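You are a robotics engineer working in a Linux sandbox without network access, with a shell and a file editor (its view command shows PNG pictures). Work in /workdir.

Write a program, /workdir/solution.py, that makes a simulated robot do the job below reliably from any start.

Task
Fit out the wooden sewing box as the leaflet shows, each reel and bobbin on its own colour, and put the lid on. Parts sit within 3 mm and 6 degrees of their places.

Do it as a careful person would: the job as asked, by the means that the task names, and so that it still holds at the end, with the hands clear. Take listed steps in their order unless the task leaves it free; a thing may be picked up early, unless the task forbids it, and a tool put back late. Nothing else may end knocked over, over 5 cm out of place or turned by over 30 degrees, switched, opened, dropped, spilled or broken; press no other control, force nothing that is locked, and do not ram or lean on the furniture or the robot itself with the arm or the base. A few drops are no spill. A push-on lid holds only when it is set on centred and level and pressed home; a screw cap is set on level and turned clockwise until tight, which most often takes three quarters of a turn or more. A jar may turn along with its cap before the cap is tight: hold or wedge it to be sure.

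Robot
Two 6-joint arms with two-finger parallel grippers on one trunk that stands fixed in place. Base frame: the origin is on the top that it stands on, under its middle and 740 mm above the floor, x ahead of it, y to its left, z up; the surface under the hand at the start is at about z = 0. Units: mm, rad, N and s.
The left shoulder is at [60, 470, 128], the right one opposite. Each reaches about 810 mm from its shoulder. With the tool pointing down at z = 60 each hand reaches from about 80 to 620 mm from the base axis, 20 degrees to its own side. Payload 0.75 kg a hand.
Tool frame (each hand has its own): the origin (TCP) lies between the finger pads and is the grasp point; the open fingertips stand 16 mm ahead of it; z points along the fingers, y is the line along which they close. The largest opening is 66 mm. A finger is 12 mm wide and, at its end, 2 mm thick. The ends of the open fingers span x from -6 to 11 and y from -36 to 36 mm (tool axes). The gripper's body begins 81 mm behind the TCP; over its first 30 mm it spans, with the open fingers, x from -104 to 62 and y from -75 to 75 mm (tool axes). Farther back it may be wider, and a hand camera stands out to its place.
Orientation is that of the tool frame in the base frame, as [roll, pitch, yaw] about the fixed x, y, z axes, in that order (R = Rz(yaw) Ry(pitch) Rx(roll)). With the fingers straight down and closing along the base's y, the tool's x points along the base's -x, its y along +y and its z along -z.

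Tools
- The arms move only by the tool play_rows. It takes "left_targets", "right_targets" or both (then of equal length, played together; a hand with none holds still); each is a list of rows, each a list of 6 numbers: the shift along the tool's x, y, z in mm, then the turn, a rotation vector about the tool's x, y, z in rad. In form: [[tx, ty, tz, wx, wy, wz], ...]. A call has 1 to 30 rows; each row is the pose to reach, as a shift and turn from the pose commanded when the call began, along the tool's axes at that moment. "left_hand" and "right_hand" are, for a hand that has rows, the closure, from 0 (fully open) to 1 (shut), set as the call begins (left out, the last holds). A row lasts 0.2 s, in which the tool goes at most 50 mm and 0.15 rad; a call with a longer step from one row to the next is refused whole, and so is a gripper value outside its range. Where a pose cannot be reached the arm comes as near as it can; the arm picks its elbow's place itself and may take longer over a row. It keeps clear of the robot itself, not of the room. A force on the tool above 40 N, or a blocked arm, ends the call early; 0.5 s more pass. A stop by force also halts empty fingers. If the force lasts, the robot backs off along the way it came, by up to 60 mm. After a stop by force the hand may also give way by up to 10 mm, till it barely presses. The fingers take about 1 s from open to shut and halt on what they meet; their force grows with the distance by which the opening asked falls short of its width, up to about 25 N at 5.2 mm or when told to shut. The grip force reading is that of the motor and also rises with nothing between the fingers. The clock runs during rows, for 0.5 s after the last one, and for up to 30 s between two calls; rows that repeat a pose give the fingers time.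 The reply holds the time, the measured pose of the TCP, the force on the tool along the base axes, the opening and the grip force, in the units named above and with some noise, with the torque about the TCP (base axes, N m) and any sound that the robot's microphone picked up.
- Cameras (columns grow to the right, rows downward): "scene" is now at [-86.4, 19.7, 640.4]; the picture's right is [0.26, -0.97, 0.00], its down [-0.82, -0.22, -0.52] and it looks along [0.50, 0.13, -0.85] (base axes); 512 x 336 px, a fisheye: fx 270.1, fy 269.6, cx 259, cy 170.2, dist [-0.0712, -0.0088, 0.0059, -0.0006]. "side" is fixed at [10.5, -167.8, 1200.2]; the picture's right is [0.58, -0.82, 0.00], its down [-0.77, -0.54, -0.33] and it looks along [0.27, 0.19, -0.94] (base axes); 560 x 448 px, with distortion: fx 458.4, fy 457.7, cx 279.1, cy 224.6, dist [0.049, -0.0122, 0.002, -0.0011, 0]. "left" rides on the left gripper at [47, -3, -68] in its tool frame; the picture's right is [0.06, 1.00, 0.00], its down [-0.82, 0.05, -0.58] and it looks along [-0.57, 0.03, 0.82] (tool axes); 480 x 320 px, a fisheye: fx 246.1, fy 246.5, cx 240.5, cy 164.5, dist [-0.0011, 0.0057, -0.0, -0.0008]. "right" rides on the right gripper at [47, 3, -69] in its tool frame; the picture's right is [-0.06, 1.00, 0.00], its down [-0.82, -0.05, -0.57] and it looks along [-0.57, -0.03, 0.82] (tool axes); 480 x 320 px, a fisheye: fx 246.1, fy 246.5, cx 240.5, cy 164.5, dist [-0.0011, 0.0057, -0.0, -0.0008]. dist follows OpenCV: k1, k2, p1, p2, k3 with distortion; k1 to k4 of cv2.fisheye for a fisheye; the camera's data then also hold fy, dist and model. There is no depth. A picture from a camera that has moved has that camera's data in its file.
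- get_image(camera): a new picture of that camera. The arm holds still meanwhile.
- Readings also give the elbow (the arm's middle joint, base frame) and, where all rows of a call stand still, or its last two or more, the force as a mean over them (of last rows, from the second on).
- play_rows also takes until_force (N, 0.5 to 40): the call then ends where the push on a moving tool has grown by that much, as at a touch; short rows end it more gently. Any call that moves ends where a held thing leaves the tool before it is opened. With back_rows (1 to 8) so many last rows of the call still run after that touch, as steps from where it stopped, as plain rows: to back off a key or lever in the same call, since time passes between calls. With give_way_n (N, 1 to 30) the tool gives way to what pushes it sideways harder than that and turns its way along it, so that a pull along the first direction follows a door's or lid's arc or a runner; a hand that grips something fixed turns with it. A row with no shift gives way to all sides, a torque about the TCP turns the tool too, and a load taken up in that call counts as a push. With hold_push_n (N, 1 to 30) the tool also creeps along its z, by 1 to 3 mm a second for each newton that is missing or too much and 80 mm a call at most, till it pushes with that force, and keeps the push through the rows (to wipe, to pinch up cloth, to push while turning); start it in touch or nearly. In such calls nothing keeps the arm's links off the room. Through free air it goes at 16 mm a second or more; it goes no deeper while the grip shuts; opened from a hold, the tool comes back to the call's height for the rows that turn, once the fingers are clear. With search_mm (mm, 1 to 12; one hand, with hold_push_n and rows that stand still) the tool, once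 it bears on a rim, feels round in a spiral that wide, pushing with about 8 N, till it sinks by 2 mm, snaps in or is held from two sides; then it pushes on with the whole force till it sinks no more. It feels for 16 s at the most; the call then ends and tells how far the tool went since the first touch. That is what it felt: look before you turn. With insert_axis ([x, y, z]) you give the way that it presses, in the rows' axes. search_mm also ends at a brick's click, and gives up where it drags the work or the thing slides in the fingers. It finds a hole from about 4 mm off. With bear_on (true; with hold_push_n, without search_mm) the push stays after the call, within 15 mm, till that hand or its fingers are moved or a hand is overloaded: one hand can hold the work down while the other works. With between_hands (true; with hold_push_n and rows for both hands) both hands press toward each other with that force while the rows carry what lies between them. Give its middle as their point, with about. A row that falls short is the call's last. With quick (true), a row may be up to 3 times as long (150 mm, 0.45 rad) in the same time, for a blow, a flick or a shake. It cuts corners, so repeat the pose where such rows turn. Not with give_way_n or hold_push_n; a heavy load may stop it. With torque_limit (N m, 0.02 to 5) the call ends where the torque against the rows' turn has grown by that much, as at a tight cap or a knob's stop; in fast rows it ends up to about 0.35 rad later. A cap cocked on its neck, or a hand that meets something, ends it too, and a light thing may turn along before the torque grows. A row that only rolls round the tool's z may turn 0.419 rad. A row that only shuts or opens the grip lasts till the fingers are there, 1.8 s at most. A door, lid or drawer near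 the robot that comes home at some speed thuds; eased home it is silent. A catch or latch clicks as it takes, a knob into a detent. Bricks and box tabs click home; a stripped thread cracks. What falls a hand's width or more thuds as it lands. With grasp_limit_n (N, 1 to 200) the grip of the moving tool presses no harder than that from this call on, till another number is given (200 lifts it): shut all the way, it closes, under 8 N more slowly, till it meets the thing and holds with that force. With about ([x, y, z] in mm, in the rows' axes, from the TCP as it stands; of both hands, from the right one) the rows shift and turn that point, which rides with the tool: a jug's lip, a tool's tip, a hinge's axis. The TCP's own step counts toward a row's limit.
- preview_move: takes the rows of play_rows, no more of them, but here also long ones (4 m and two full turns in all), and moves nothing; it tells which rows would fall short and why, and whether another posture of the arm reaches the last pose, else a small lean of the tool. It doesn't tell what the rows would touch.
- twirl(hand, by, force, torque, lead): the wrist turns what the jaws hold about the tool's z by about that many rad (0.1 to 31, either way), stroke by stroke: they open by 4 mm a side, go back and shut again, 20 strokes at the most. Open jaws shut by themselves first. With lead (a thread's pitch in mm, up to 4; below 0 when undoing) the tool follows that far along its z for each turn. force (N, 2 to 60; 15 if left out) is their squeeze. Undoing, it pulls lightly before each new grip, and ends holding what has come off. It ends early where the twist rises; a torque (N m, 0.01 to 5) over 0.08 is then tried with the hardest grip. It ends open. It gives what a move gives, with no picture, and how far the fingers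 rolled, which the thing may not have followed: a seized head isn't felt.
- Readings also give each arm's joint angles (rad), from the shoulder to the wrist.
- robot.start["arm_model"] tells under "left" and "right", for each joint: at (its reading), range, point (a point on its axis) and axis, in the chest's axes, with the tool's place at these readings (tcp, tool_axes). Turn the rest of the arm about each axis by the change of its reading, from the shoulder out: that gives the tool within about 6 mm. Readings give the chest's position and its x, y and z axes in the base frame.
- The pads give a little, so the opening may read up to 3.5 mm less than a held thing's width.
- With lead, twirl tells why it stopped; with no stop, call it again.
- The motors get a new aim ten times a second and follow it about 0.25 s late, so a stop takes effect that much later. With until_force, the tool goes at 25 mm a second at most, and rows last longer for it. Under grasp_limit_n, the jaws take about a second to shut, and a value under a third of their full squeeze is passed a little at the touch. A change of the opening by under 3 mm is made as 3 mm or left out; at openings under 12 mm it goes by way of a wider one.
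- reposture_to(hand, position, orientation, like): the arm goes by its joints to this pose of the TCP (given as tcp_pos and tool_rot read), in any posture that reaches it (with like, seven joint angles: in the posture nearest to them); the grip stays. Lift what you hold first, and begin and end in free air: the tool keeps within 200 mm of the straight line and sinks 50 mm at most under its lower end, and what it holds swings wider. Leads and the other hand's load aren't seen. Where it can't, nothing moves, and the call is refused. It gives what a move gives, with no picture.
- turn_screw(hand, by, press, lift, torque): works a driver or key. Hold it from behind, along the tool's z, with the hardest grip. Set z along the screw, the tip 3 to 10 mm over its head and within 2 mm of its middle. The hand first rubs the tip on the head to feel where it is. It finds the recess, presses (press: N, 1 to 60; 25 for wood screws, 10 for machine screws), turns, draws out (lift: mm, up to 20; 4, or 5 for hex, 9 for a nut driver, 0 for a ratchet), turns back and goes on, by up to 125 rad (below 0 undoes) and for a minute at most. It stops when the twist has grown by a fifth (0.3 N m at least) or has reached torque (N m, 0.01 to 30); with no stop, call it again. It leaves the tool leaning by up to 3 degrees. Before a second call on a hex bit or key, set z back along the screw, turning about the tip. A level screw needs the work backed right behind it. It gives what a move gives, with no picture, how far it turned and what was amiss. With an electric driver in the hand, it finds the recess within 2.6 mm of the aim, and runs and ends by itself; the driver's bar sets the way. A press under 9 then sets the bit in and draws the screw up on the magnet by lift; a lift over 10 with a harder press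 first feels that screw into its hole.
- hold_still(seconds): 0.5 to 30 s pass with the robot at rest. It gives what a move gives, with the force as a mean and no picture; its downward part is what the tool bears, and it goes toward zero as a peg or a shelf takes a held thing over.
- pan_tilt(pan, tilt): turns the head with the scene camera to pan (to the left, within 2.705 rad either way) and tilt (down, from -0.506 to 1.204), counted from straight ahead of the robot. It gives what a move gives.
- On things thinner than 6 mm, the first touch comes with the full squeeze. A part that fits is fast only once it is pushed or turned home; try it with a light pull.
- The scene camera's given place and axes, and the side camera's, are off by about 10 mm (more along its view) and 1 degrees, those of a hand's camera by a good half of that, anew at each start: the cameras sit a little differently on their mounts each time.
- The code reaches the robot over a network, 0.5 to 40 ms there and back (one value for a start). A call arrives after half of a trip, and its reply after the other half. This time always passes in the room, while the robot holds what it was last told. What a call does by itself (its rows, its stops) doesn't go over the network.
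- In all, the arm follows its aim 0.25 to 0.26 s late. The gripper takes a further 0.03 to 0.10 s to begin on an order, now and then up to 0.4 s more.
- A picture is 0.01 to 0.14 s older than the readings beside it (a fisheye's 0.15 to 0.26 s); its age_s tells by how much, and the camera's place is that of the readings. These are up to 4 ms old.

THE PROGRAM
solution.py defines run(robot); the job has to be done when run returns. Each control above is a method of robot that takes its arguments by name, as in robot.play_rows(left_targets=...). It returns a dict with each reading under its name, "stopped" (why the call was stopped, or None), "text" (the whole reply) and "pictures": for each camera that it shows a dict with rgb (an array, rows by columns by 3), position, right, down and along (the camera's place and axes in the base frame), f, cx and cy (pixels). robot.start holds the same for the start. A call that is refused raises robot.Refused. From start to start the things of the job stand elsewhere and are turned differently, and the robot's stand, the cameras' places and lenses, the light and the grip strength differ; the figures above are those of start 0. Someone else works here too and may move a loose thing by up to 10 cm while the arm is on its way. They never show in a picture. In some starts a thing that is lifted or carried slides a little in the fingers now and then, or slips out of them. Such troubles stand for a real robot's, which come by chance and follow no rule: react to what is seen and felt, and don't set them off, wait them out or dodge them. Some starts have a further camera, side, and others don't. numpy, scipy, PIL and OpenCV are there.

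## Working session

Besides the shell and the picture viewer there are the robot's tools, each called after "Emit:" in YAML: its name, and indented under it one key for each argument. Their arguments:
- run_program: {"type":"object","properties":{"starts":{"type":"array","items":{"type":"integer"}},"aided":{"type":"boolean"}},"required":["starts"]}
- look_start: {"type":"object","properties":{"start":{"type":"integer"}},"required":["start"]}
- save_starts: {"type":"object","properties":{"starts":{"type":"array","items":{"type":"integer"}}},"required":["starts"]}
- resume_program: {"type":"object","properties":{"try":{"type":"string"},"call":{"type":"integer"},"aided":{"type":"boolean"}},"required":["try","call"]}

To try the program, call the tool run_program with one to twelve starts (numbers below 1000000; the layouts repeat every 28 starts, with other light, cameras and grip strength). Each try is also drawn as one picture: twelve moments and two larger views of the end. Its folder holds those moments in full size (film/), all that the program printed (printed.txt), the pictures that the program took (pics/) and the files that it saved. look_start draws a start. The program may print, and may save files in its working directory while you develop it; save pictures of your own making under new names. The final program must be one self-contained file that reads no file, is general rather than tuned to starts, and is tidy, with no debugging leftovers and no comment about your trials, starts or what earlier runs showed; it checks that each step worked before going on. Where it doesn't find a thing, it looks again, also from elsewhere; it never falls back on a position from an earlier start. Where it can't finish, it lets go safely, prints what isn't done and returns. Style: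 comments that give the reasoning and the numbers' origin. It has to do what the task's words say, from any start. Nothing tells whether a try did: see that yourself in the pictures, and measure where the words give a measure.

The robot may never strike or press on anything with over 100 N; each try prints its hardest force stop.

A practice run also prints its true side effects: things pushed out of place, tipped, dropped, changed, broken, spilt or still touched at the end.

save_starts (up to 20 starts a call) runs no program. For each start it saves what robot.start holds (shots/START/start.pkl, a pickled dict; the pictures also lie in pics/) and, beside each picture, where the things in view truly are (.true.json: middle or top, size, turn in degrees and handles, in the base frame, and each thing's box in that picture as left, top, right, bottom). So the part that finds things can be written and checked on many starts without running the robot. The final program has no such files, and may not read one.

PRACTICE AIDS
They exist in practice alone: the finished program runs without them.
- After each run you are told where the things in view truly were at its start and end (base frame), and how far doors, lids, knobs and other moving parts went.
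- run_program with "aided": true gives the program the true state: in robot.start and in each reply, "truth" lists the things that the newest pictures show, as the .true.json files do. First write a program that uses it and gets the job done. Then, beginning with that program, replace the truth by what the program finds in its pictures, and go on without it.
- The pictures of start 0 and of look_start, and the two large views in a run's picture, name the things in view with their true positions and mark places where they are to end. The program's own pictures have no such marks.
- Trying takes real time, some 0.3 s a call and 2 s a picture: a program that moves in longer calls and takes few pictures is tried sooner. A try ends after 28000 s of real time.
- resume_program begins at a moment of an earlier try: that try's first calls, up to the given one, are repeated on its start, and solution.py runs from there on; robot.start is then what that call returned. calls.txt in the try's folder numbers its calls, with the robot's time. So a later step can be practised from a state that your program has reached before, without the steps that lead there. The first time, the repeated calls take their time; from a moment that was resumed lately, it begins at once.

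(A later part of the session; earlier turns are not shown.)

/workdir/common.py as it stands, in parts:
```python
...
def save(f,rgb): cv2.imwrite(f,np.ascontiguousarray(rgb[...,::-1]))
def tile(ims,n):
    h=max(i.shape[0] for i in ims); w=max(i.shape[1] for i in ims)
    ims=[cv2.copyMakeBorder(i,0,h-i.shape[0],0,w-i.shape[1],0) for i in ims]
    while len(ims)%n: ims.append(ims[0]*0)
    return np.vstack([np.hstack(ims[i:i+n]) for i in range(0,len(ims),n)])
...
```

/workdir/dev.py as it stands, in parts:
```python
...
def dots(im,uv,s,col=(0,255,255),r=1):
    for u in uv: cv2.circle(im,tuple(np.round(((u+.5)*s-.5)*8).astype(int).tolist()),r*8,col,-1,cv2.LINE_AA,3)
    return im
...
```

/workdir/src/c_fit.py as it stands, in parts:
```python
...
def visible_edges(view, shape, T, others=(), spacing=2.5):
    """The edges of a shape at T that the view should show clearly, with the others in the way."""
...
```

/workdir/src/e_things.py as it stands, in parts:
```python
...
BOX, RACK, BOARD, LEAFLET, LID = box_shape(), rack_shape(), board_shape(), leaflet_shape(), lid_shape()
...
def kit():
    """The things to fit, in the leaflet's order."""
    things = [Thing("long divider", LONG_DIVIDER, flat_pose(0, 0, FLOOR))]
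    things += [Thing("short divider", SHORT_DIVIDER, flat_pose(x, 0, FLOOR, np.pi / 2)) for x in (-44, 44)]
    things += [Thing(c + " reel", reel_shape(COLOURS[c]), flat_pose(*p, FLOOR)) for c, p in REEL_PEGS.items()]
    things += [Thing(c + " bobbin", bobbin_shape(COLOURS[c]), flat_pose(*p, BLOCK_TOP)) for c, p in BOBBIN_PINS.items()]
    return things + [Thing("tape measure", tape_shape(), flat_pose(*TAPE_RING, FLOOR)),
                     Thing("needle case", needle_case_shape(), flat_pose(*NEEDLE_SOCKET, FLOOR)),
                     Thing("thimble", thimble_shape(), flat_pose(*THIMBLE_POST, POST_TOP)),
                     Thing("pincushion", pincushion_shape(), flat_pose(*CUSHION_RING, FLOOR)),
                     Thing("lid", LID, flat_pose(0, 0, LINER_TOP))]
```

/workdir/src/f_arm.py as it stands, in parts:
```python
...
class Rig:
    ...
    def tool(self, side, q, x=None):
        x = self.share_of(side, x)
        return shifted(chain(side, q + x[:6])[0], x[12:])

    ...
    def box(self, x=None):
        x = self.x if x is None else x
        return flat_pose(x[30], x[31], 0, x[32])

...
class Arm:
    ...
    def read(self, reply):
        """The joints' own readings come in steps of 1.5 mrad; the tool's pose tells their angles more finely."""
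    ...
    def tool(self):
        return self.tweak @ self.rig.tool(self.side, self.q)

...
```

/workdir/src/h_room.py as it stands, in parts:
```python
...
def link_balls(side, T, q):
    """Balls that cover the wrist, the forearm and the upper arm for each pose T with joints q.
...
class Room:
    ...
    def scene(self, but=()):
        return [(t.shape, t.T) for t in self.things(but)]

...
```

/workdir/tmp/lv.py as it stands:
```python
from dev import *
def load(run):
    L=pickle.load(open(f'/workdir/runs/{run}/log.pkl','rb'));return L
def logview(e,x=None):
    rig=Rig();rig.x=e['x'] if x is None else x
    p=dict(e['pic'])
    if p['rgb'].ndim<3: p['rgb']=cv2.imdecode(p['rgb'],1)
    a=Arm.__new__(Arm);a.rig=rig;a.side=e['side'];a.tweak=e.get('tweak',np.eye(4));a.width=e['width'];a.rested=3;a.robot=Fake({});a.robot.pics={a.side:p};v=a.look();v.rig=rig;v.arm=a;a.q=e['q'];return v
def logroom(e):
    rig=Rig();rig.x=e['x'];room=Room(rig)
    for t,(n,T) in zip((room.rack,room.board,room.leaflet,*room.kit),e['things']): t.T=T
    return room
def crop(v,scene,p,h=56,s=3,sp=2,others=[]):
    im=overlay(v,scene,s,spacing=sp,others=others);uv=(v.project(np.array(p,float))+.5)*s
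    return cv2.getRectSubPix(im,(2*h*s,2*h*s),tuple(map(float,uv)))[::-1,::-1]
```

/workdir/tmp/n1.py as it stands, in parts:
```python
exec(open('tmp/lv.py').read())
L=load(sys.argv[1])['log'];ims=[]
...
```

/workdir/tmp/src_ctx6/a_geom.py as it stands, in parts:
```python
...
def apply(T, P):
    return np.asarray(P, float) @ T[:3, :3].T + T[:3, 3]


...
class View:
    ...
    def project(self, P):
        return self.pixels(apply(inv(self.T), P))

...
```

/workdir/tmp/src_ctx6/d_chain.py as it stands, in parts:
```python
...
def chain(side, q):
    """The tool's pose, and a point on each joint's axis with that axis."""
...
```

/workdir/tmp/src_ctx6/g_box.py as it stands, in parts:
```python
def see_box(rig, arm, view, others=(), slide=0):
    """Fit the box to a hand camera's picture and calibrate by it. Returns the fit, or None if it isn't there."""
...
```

View /workdir/tmp/o.png

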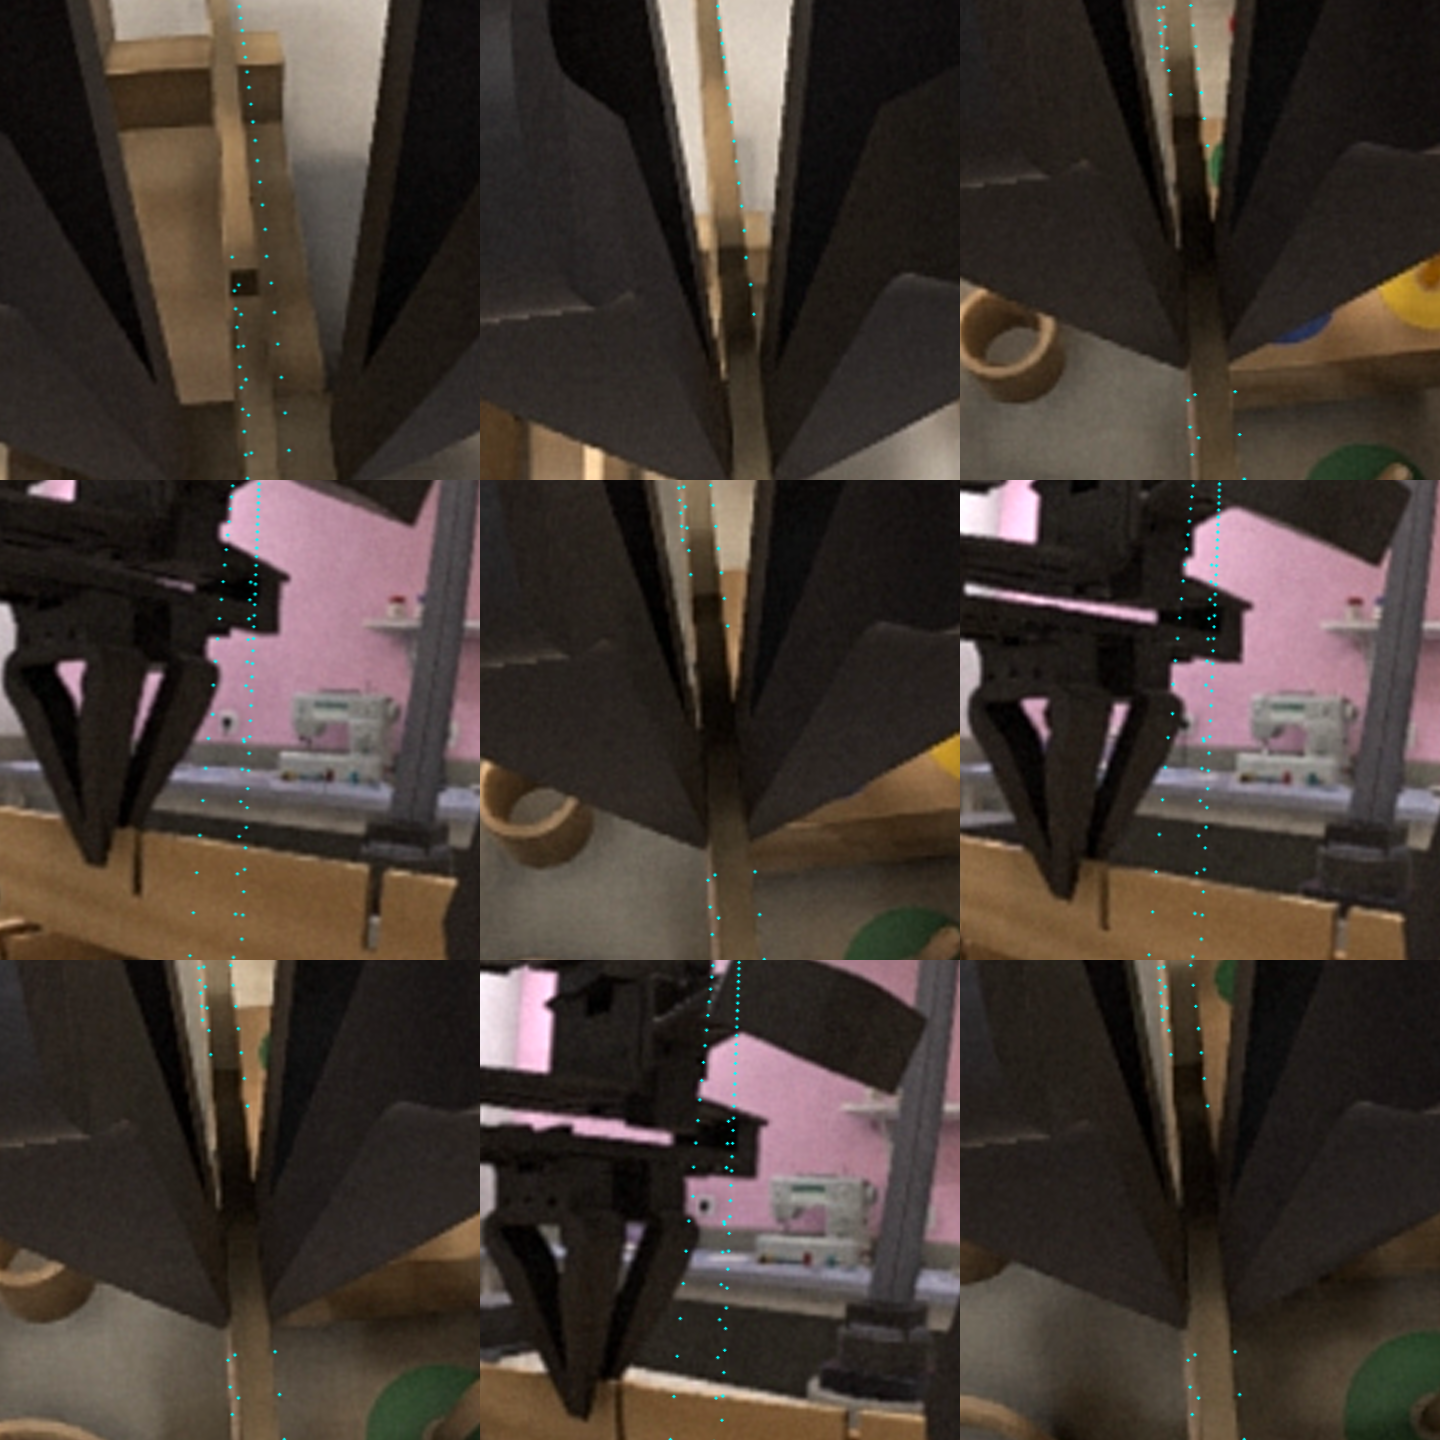

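```bash
cd /workdir; cat > tmp/n2.py <<'E'
# n2.py run pic... : whole picture with box and the current thing as believed just after
exec(open('tmp/lv.py').read())
L=load(sys.argv[1])['log'];ims=[];S=float(os.environ.get('S',2)) if 'os' in globals() else 2
for i in map(int,sys.argv[2:]):
    e=L[i-1];j=i
    if j<len(L)-1 and L[j]['side']!=e['side'] and e['held'] and np.allclose(L[j]['other'][0],e['q'],atol=2e-3): j+=1
    n=L[min(j,len(L)-1)];v=logview(dict(e,tweak=np.eye(4)),n['x']);room=logroom(n)
    for t,s in zip(room.kit,n['seated']): t.seated=s
    k=[t.name for t in room.kit].index(e['tag']) if e['tag'] in [t.name for t in room.kit] else 0
    if e['tag']=='short divider' and n['seated'][1]: k=2
    th=room.kit[k]
    a=v.arm;f=see_box(v.rig,a,v,room.scene([room.box]))
    T=th.T
    if n['held']==th.name: T=n['tweak']@v.rig.tool(n['side'],e['q'] if e['side']==n['side'] else e['other'][0],n['x'])@n['hold']
    print(i,e['side'],e['tag'],f and (f.count,round(f.share,2)))
    im=big(np.clip(v.rgb*1.3,0,255).astype(np.uint8),2)
    if T is not None:
        ed=visible_edges(v,th.shape,T,room.scene([th]),3);dots(im,v.project(apply(T,ed.P)),2)
    ed=visible_edges(v,BOX,v.rig.box(),[(th.shape,T)] if T is not None else [],6);dots(im,v.project(apply(v.rig.box(),ed.P)),2,(255,0,255))
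    ims.append(im[::-1,::-1][:,100:860].copy());cv2.putText(ims[-1],str(i),(5,25),0,.8,(255,255,0),2)
save('tmp/o.png',tile(ims,2))
E
./py tmp/n2.py 026_start4 24 30 32 34
```

```text
24 left long divider None
30 left long divider None
32 left long divider None
34 left long divider None
```

View /workdir/tmp/o.png

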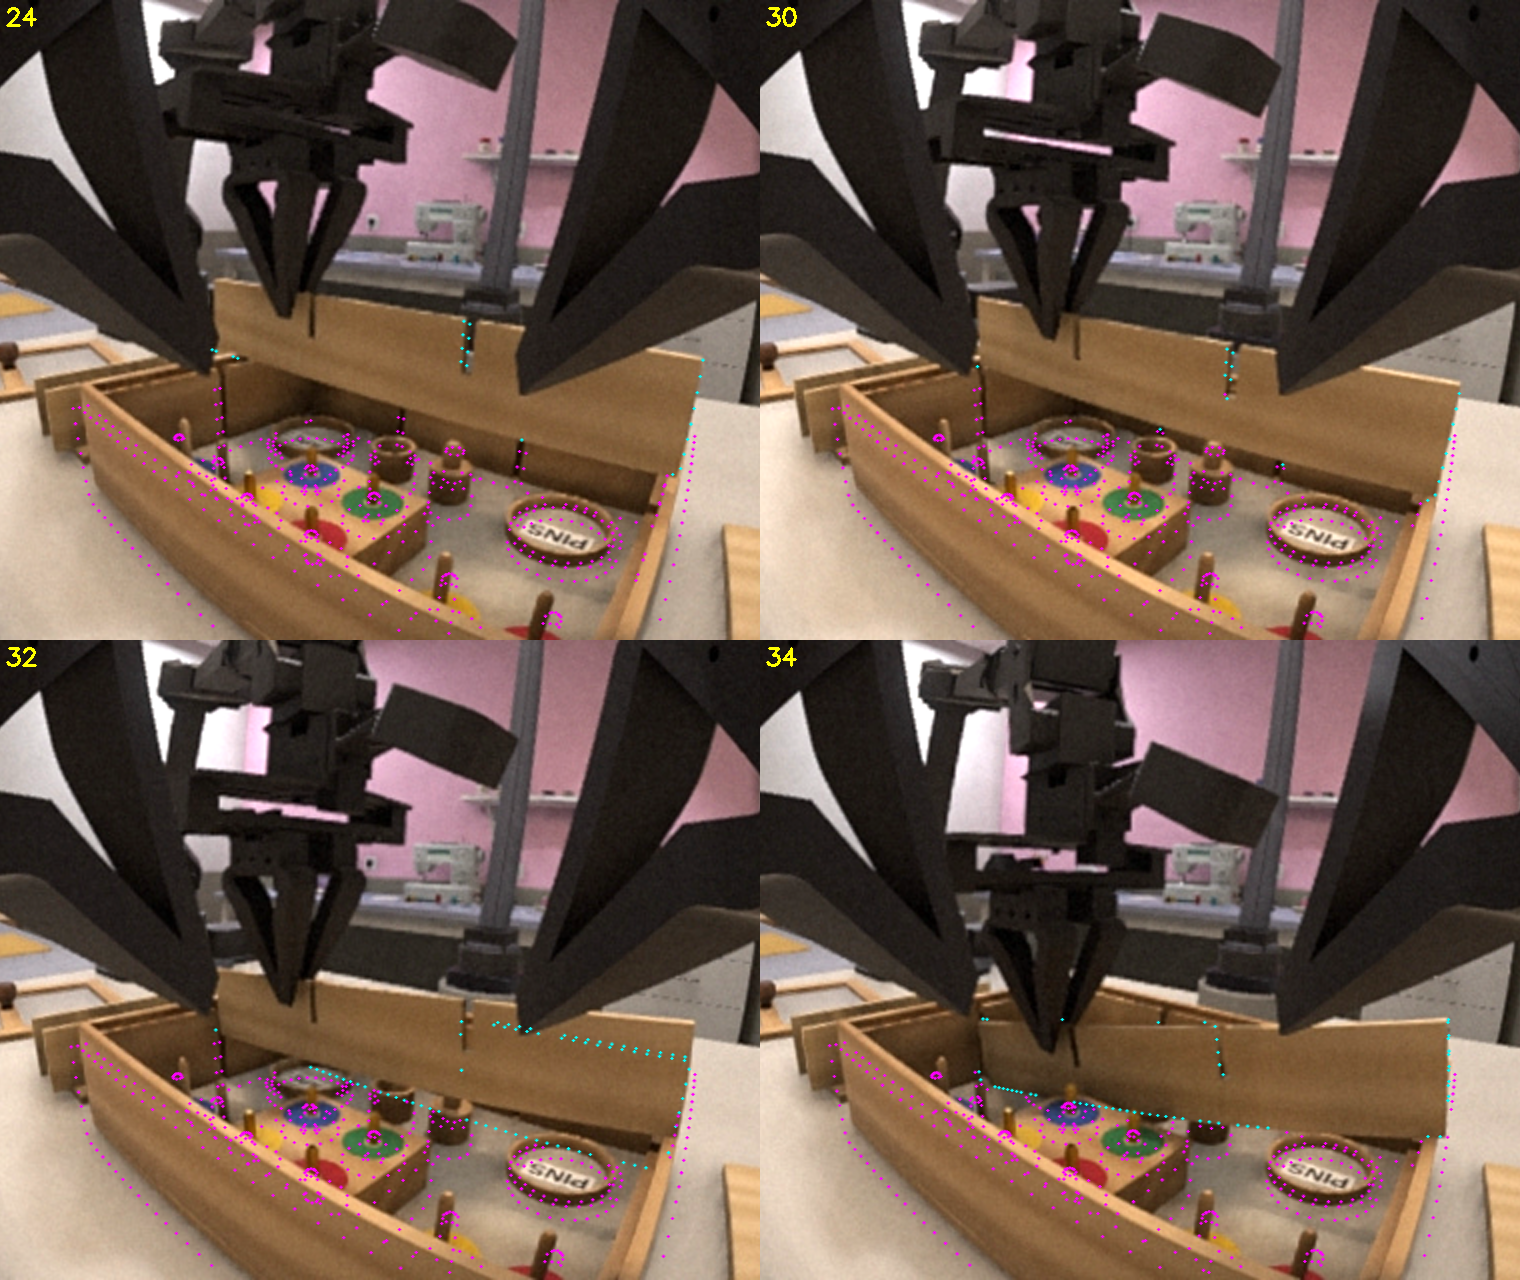

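```bash
cd /workdir; for s in 0 8 9 12 17 7; do echo "--- $s"; grep "==\|attempts\|TROUBLE\|refused" runs/026_start$s/notes.txt | awk '{ if ($2=="==") printf "\n%s %s %s %s %s %s", $1,$3,$4,$5,$6,$7; else if ($2=="attempts") printf " A%s", $3; else printf " [%s]", $0 }' | cut -c1-150 | awk 'NR<5 || !/ A1$/' ; echo; done; grep -v "^ *[0-9]* \(check\|large\|sweep\|found\|calibrate\)" runs/026_start17/notes.txt | cut -c1-150 | sed -n 8,400p | grep -v " load " | tail -75
```

```text
--- 0

17 long divider right hand 5.15 A3
45 short divider right seat 7.42 A1
59 short divider right seat 2.03 A2
97 red reel left seat 2.60 [ 97 refused the hand would come too near to the robot]

--- 8

14 long divider right seat 12.40 A1
34 short divider right seat 3.35 A3
56 short divider right hand 5.76 A1
88 blue reel left seat 5.81 [ 90 TROUBLE the fingers missed the blue reel] [ 93 TROUBLE the blue reel is not to be found]
100 red reel right seat 0.81 A2
138 needle case left seat 0.49 A2
165 lid right seat 1.85 [ A2

--- 9

24 long divider right seat 4.43 A1
42 short divider right seat 1.91 A1
56 short divider right seat 1.61 A1
72 yellow reel left seat 2.36 A2
85 blue reel left seat 0.71 [ 85 refused stopped in row 23 (left hand): the arm was blocked (upper arm on something outside); the commanded pose is no
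85 blue reel left seat 0.76 [ 85 refused stopped in row 4 (left hand): the arm was blocked (upper arm on something outside); the commanded pose is now
85 blue reel left seat 0.76 [ 87 TROUBLE stopped in row 6 (left hand): the arm was blocked (upper arm on something outside); the commanded pose is now
165 lid right seat 0.53 [ A3

--- 12

25 long divider right seat 4.56 A2
43 short divider right hand 4.21 A1
62 short divider right seat 3.09 A3
100 blue reel left seat 3.72 A2
145 needle case left seat 1.23 [145 refused the hand would come too near to the robot]
145 needle case left seat 1.31 [145 refused the hand would come too near to the robot]
145 needle case left seat 1.34 A2

--- 17

17 long divider right seat 9.09 A1
31 short divider right seat 3.19 A1
45 short divider right seat 2.23 [116 TROUBLE the pose is out of reach] A1 [126 TROUBLE the arm was held back] [127 TROUBLE the short divider is not t

--- 7

22 long divider right seat 4.20 A3
50 short divider right seat 7.54 A1
64 short divider right seat 3.09 A1
86 green reel left seat 2.11 [ 86 refused stopped in row 15 (left hand): the arm was blocked (upper arm on something outside); the commanded pose is n
86 green reel left seat 2.18 [ 88 TROUBLE stopped in row 6 (left hand): the arm was blocked (upper arm on something outside); the commanded pose is no
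177 green bobbin left seat 8.25 A1 [190 TROUBLE the blue bobbin is not to be found]
191 blue bobbin left seat 9.62 A2
215 needle case left table 9.53 [217 TROUBLE stopped in row 5 (left hand): the arm was blocked (upper arm on something outside); the commanded pose is
222 needle case left table 17.57
266 blue reel left seat 2.91 A4

 28 off [ 0.4  0.9 45.9] [ 0.1 -0.2 -0.2] [1.2 5.4 3. ]
 28 off [ 0.4  0.9 45.9] [ 0.1 -0.2 -0.2] [1.2 5.4 3. ]
 30 off [-0.1  0.2 -0.7] [-0.3  0.3 -0.2] [-1.2  1.8 12.2]
 30 attempts 1
 31 sits long divider 32 0.75 0.59 0.63
 31 == short divider right seat 3.19 [ 344.7 -173.     8. ] 0.00
 32 refit short divider 85 0.68 [-0.7 -0.8  0.1]
 33 refit short divider 71 0.76 [ 0.1 -0.2 -0.8]
 33 grasp [-0.2 -0.1  0.2] 2.70
 34 spin 1.59 [1.6]
 38 arrive [(1179, (0.8)), (1159, (0.87))]
 40 off [ 0.5  0.1 62.3] [-0.  -0.1  0.1] [-1.6 -0.3  1.3]
 42 off [ 0.  -0.1 46.8] [ 0.1 -0.3 -0. ] [0.7 4.  3. ]
 42 off [ 0.  -0.1 46.8] [ 0.1 -0.3 -0. ] [0.7 4.  3. ]
 44 off [ 0.1 -0.2  0.2] [ 0.   0.1 -0. ] [-1.7 -1.8  9.8]
 44 attempts 1
 45 sits short divider 70 0.59 0.23 0.03
 45 == short divider right seat 2.23 [ 341.8 -141.1    8. ] 0.00
 46 refit short divider 86 0.50 [-2.4 -2.3  0.5]
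 47 refit short divider 112 0.36 [-0.3  0.3  0.8]
 47 grasp [-0.1  0.6  0.1] 2.70
 48 spin 0.77 [0.8]
 52 arrive [(1092, (0.82)), (1009, (0.83))]
 54 off [-0.9  0.6 65. ] [-0.1 -1.5  0.1] [0.4 1.7 2.2]
 56 off [ 3.2  1.  47. ] [-0.  -4.6 -0.1] [-1.   4.2  1.3]
 58 off [ 1.2  0.4 60.7] [ 0.2  0.6 -0.2] [1.4 1.7 3.2]
 60 off [ 0.9  0.5 53.5] [ 0.8 -3.6 -0.2] [ 0.5  1.  10.2]
 62 off [-2.   1.1 60.6] [-0.3 11.5  0. ] [-0.6 -1.2  1.7]
 64 off [ 2.   1.  48.3] [0.1 0.6 0.2] [ 0.4  9.8 -1.3]
 64 off [ 2.   1.  48.3] [0.1 0.6 0.2] [ 0.4  9.8 -1.3]
 66 off [-4.7 -2.7 32.7] [-0.4 -0.5 -1. ] [-2.9 -3.2 14.3]
 68 off [ 7.2  0.3 34.9] [-1.   3.5  0.9] [ 5.1  5.7 12.6]
 70 off [ 4.   0.6 39.7] [-0.2 -0.4  0.7] [-2.3  5.6 -0.5]
 72 off [ 4.1 -0.1 39.7] [-0.3 -0.4  0.8] [-2.7  1.3 -1.1]
 74 off [ 2.5 -0.6 62. ] [-0.2 -0.   0.6] [2.1 2.5 2.4]
 76 off [ 2.2 -0.6 50.5] [-0.1 -0.4 -0.1] [-2.3 -0.6  4.3]
 78 off [-4.1 -0.9 62.6] [ 0.2 -2.6 -0.3] [1.1 0.8 3.7]
 80 off [-1.1  0.7 47.9] [-0.1 -0.5 -0. ] [-5.1 -6.  -1.3]
 80 off [-1.1  0.7 47.9] [-0.1 -0.5 -0. ] [-5.1 -6.  -1.3]
 82 off [ 4.5 -0.5 36.1] [-0.8  3.5  0.2] [-1.4  3.9 16.2]
 84 off [ 2.7  1.2 42.5] [-0.3 -4.3  0.4] [ 1.6 11.2  1.4]
 86 off [ 3.5 -0.9 37.6] [-0.3 -0.8  0.5] [ 0.8  1.9 13.1]
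 88 off [ 2.6  0.  38.4] [-0.1 -0.4  0.7] [1.  3.1 0.8]
 90 off [ 5.1 -0.5 62.5] [  0.7 -13.7   0.1] [1.3 1.4 4. ]
 92 off [-0.9 -0.9 48.9] [ 0.2 -0.2 -0.3] [-1.6 -5.   3.1]
 92 off [-0.9 -0.9 48.9] [ 0.2 -0.2 -0.3] [-1.6 -5.   3.1]
 94 off [ 1.6 -1.2 32.1] [-0.  -1.3 -1. ] [ 1.   0.6 20.7]
 96 off [ 1.8 -0.5 32. ] [-0.4 -0.6 -0. ] [-0.5 -0.1 11.1]
 98 off [ 2.  -1.  32.2] [-0.4 -0.7  0.1] [ 0.6  2.5 13.6]
100 off [ 6.7 -0.2 38.5] [-0.7 -4.1  0.4] [ 2.1  3.1 -1.1]
102 off [-0.2 -0.6 62.3] [-0.  -0.  -0.1] [0.2 2.1 2.7]
104 off [ 0.4  1.1 47.4] [ 0.4  0.2 -0. ] [-2.9 -5.9 -1.9]
104 off [ 0.4  1.1 47.4] [ 0.4  0.2 -0. ] [-2.9 -5.9 -1.9]
106 off [ 2.9 -0.  31.4] [-0.4 -0.6  0.2] [-3.1  4.4 11.6]
108 off [ 8.9  0.5 34.5] [ -0.4 -12.2   0.9] [-3.9 -0.4 -3.6]
110 off [ 1.1 -0.1 61.7] [-0.4  0.   0.2] [1.5 1.5 2.4]
112 off [-0.7  0.6 46.1] [0.3 0.1 0.1] [-5.4 -8.  -2. ]
112 off [-0.7  0.6 46.1] [0.3 0.1 0.1] [-5.4 -8.  -2. ]
114 off [-0.2 -0.1 29.1] [ 0.3 -5.6 -0.8] [-0.3  6.6 16.9]
116 off [13.8  0.2 30.2] [ -1.9 -20.1   0.8] [ 2.1 13.  14. ]
116 TROUBLE the pose is out of reach
116 spin inf [21.2]
120 arrive [(1105, (0.91)), (945, (0.89))]
122 off [ 0.8 -0.3 61. ] [ 0.  -0.   0.1] [-0.1 -1.1  1.5]
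124 off [-0.1  0.8 45.3] [0.4 0.2 0.1] [-3.9 -6.1  0.5]
124 off [-0.1  0.8 45.3] [0.4 0.2 0.1] [-3.9 -6.1  0.5]
126 off [ 0.5 -0.   0.9] [-0.7  0.4  0. ] [ 0.4  0.4 10.2]
126 attempts 1
126 TROUBLE the arm was held back
126 rack 0.84
127 TROUBLE the short divider is not to be found
127 rack 0.84
128 TROUBLE the short divider is not to be found
128 rack 0.84
129 TROUBLE the short divider is not to be found
```

```bash
cd /workdir; grep " load " runs/026_start17/notes.txt | sed -n 14,26p;  ./py tmp/n2.py 026_start17 54 56 62 64; grep -n "out of reach\|held back" runs/026_start17/calls.txt | cut -c1-400 | head; tail -3 runs/026_start17/calls.txt | cut -c1-300
```

```text
 49 load 55 0.29 0.45 [-2.2 -0.  -5.8  1.7  5.2  0.5] w 2.70
 52 load 80 0.33 0.58 [ 1.9 -0.4  3.1 -0.1  2.7  0.5] w 2.70
 54 load 61 0.25 0.46 [-0.5  0.2 -3.3  0.3 -1.3 -0.2] w 2.70
 56 load 108 0.42 0.54 [-4.2  0.1 -2.1  0.1 -4.4 -0.2] w 2.70
 58 load 63 0.35 0.52 [-0.1 -0.1  1.1 -0.1  0.4  0.2] w 2.70
 60 load 68 0.21 0.53 [-1.3  0.5 -3.9 -0.4 -3.3  0.5] w 2.90
 62 load 97 0.39 0.51 [ 3.8 -0.2  1.4  0.1 11.5  0.1] w 2.70
 64 load 48 0.25 0.62 [-0.2 -0.4  0.7  0.2  0.4 -0. ] w 2.90
 66 load 35 0.31 0.54 [ 3.9 -0.1  0.4  0.1 -0.3  0.3] w 2.90
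 68 load 57 0.28 0.60 [-1.   0.7 -1.  -0.1  4.4 -0.7] w 2.70
 70 load 72 0.35 0.44 [-0.   0.1 -0.1 -0.   0.  -0.1] w 2.70
 72 load 57 0.21 0.43 [ 0.  0. -0.  0.  0. -0.] w 2.70
 74 load 29 0.24 0.38 [-0. -0.  0. -0. -0. -0.] w 2.70
54 left short divider (910, np.float64(0.84))
56 left short divider (793, np.float64(0.7))
62 left short divider (848, np.float64(0.74))
64 left short divider (766, np.float64(0.68))
739 677.7 s play_rows
740 678.4 s play_rows
741 682.0 s play_rows
```

View /workdir/tmp/o.png

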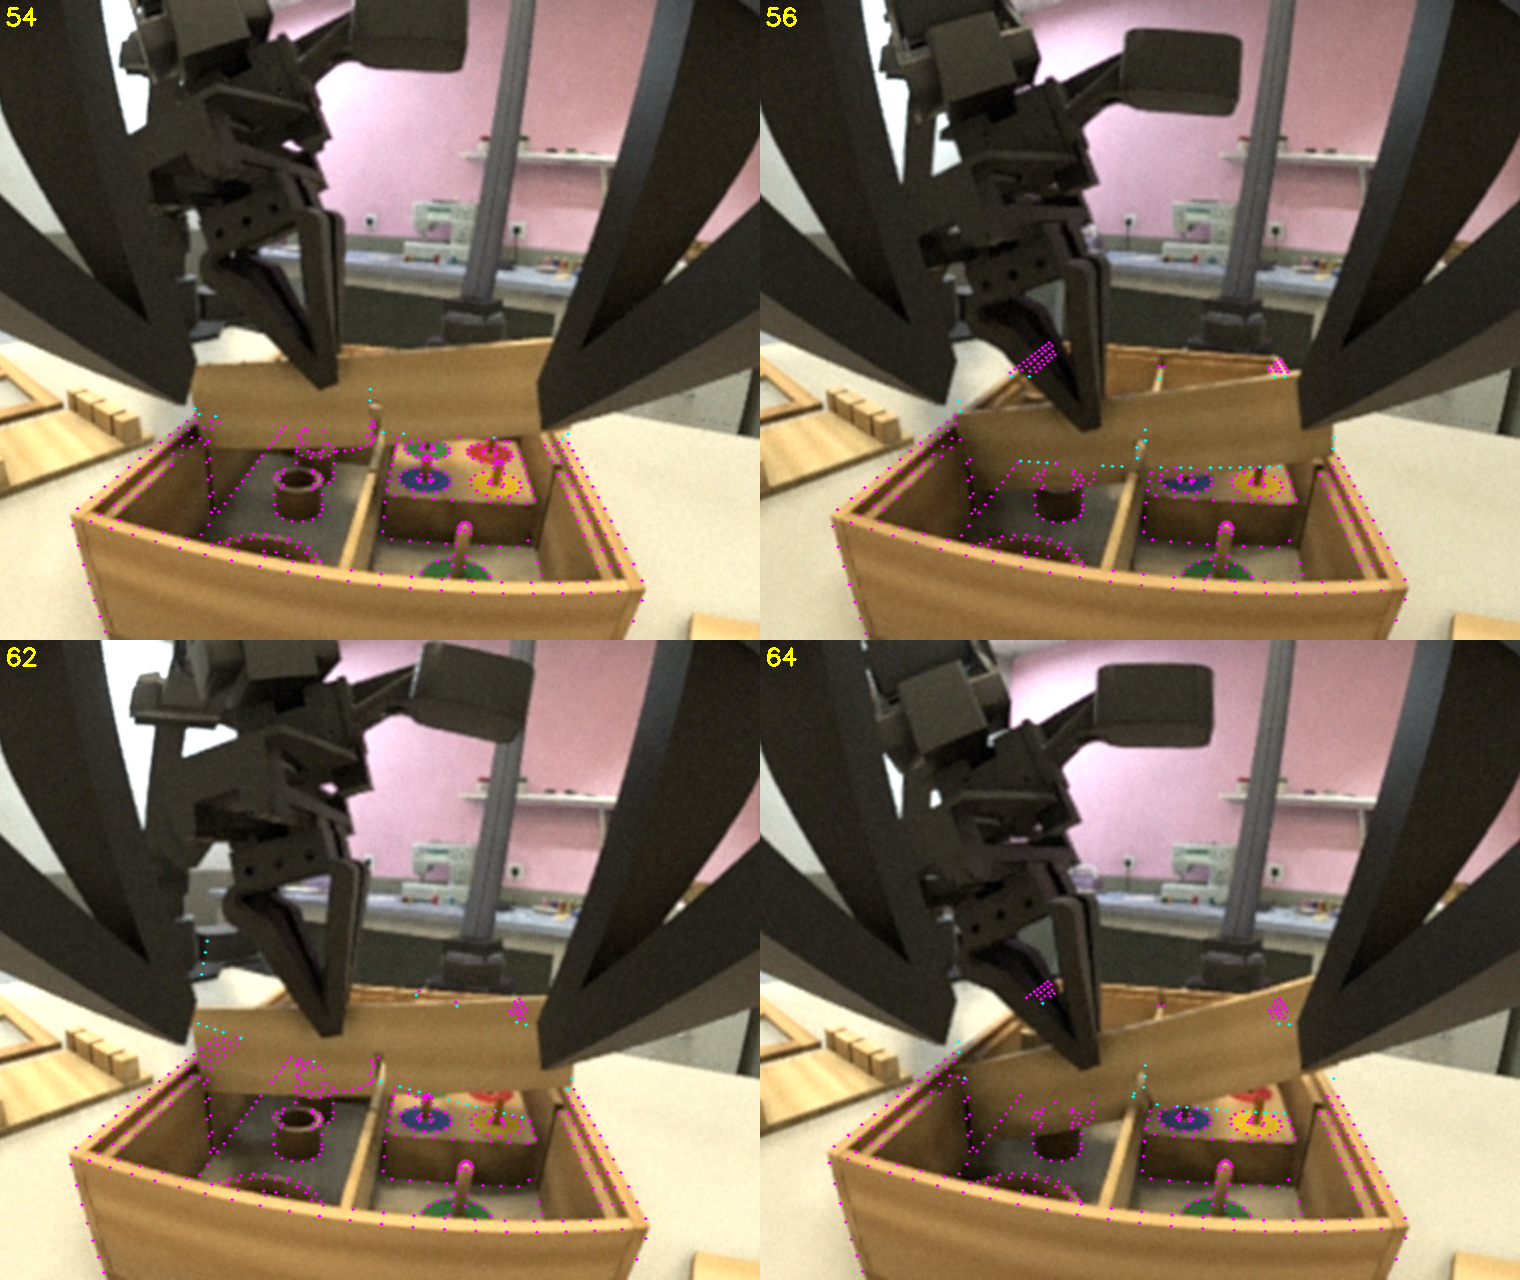

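```bash
cd /workdir; grep wall runs/026_start*/notes.txt | awk '{printf "%s %s %s | ", $1,$4,$5} END {print ""}' | sed 's/runs.026_//g;s/.notes.txt://g'; cat > tmp/w1.py <<'E'
exec(open('tmp/lv.py').read())
for run,idx in (('026_start9',(85,86,87,88)),('026_start7',(86,87,88,89,216,217,218))):
    L=load(run)['log']
    for i in idx:
        e=L[i-1];q=e['q'];T=chain(e['side'],q)[0];P,r=link_balls(e['side'],T[None],q[None])
        print(run,i,e['side'],q,'tcp',T[:3,3].round(),'corner',P[0,-2:].round().tolist(),{k:w[:2,3].round().tolist() for k,w in e['walls'].items()})
E
./py tmp/w1.py; sed -n '/^ 8[4-9] /p' runs/026_start9/notes.txt | grep -v "check\|large" | cut -c1-200;  sed -n '/^21[4-9] /p' runs/026_start7/notes.txt | grep -v "check\|large" | cut -c1-200
```

```text
start0 0 750.00 | start0 1 618.00 | start12 0 729.00 | start12 1 663.00 | start17 0 771.00 | start17 1 669.00 | start4 0 687.00 | start4 1 654.00 | start5 0 711.00 | start5 1 618.00 | start7 0 774.00 | start7 1 627.00 | start8 0 714.00 | start8 1 603.00 | start9 0 714.00 | start9 1 627.00 | 
026_start9 85 left [-0.91  0.41  1.46 -0.3   1.41 -1.15] tcp [282.  91. 100.] corner [[158.0, 394.0, 403.0], [110.0, 357.0, 403.0]] {0: [689.0, 0.0], 1: [0.0, 602.0]}
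026_start9 86 left [-1.07 -0.38  2.31 -0.2   1.31  1.78] tcp [126. 271. 127.] corner [[33.0, 582.0, 406.0], [-20.0, 554.0, 406.0]] {0: [689.0, 0.0], 1: [0.0, 602.0]}
026_start9 87 left [-1.07 -0.25  2.48 -0.22  0.98  1.83] tcp [127. 270.  54.] corner [[50.0, 551.0, 418.0], [-2.0, 522.0, 418.0]] {0: [689.0, 0.0], 1: [0.0, 602.0]}
026_start9 88 left [-1.24 -0.03  1.96 -0.19  1.22  1.43] tcp [135. 146. 126.] corner [[86.0, 488.0, 428.0], [29.0, 468.0, 428.0]] {0: [689.0, 0.0], 1: [0.0, 602.0]}
026_start7 86 left [-1.1   0.18  1.82 -0.16  0.92  0.41] tcp [230.  74.  96.] corner [[111.0, 436.0, 423.0], [57.0, 409.0, 423.0]] {0: [749.0, 0.0], 1: [0.0, 602.0]}
026_start7 87 left [-0.78 -0.41  2.38 -0.22  1.47  2.64] tcp [141. 329. 125.] corner [[-4.0, 575.0, 403.0], [-46.0, 532.0, 403.0]] {0: [749.0, 0.0], 1: [0.0, 602.0]}
026_start7 88 left [-0.79 -0.26  2.53 -0.24  1.15  2.7 ] tcp [142. 327.  53.] corner [[27.0, 546.0, 418.0], [-16.0, 504.0, 418.0]] {0: [749.0, 0.0], 1: [0.0, 602.0]}
026_start7 89 left [-1.2   0.59  1.08 -0.12  1.22  0.28] tcp [245. -66. 123.] corner [[149.0, 325.0, 377.0], [93.0, 303.0, 377.0]] {0: [749.0, 0.0], 1: [0.0, 602.0]}
026_start7 216 left [-0.94 -0.39  2.45  0.11  1.02  2.01] tcp [204. 304.  90.] corner [[17.0, 580.0, 406.0], [-31.0, 544.0, 406.0]] {0: [749.0, 0.0], 1: [0.0, 602.0]}
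026_start7 217 left [-0.95 -0.22  2.57  0.17  0.74  1.93] tcp [205. 307.  25.] corner [[46.0, 541.0, 421.0], [-3.0, 506.0, 421.0]] {0: [749.0, 0.0], 1: [0.0, 602.0]}
026_start7 218 left [ 0.04  0.31  1.61 -0.05  1.37  0.03] tcp [460. 478.  94.] corner [[151.0, 504.0, 414.0], [153.0, 444.0, 414.0]] {0: [749.0, 0.0], 1: [0.0, 602.0]}
 84 load 165 0.79 0.79 [ 0.2 -0.1 -0.2 -0.   0.1 -0. ] w 27.10
 84 off [ 0.5 -0.5 41.5] [-0.1 -0.   0.2] [ 0.1 -0.7  2.4]
 84 off [-0.3 -0.3 25.1] [-0.2  0.1 -0. ] [ 0.6 -1.   2.3]
 84 attempts 1
 85 sits green reel 151 0.72 0.85 0.39
 85 == blue reel left seat 0.71 [131.5 267.6  -0. ] 0.05
 85 refused stopped in row 23 (left hand): the arm was blocked (upper arm on something outside); the commanded pose is now the measured one
 85 == blue reel left seat 0.76 [131.5 267.6  -0. ] 0.05
 85 refused stopped in row 4 (left hand): the arm was blocked (upper arm on something outside); the commanded pose is now the measured one
 85 == blue reel left seat 0.76 [131.5 267.6  -0. ] 0.05
 86 refit blue reel 236 0.82 [ 1.2 -2.3  0.8]
 87 refit blue reel 296 0.81 [ 0.2 -0.6  0.2]
 87 grasp [ 0.1 -0.7 -0.4] 26.90
 87 TROUBLE stopped in row 6 (left hand): the arm was blocked (upper arm on something outside); the commanded pose is now the measured one
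 87 TROUBLE stopped in row 1 (left hand): the arm was blocked (upper arm on something outside); the commanded pose is now the measured one
 87 spin 2.07 [2.1]
 88 load 240 0.78 0.78 [-0.5 -0.5  0.1 -0.  -0.2  0. ] w 26.90
 89 == blue reel left seat 1.37 [140.2 139.2   0.4] 0.01
215 study needle case [0.8 0.7 0.8] 1.60 [240.6 303.8   8.5]
215 == needle case left table 9.53 [240.7 303.7   8.6] 1.60
216 refit needle case 153 0.83 [-0.3  0.1  0.5]
217 refit needle case 156 0.65 [-0.1  0.1  1.2]
217 grasp [ 0.2 -1.   0.7] 16.60
217 TROUBLE stopped in row 5 (left hand): the arm was blocked (upper arm on something outside); the commanded pose is now the measured one
218 load 120 0.68 0.68 [ 0.7  0.1 -0.6  0.   0.  -0.1] w 16.60
```

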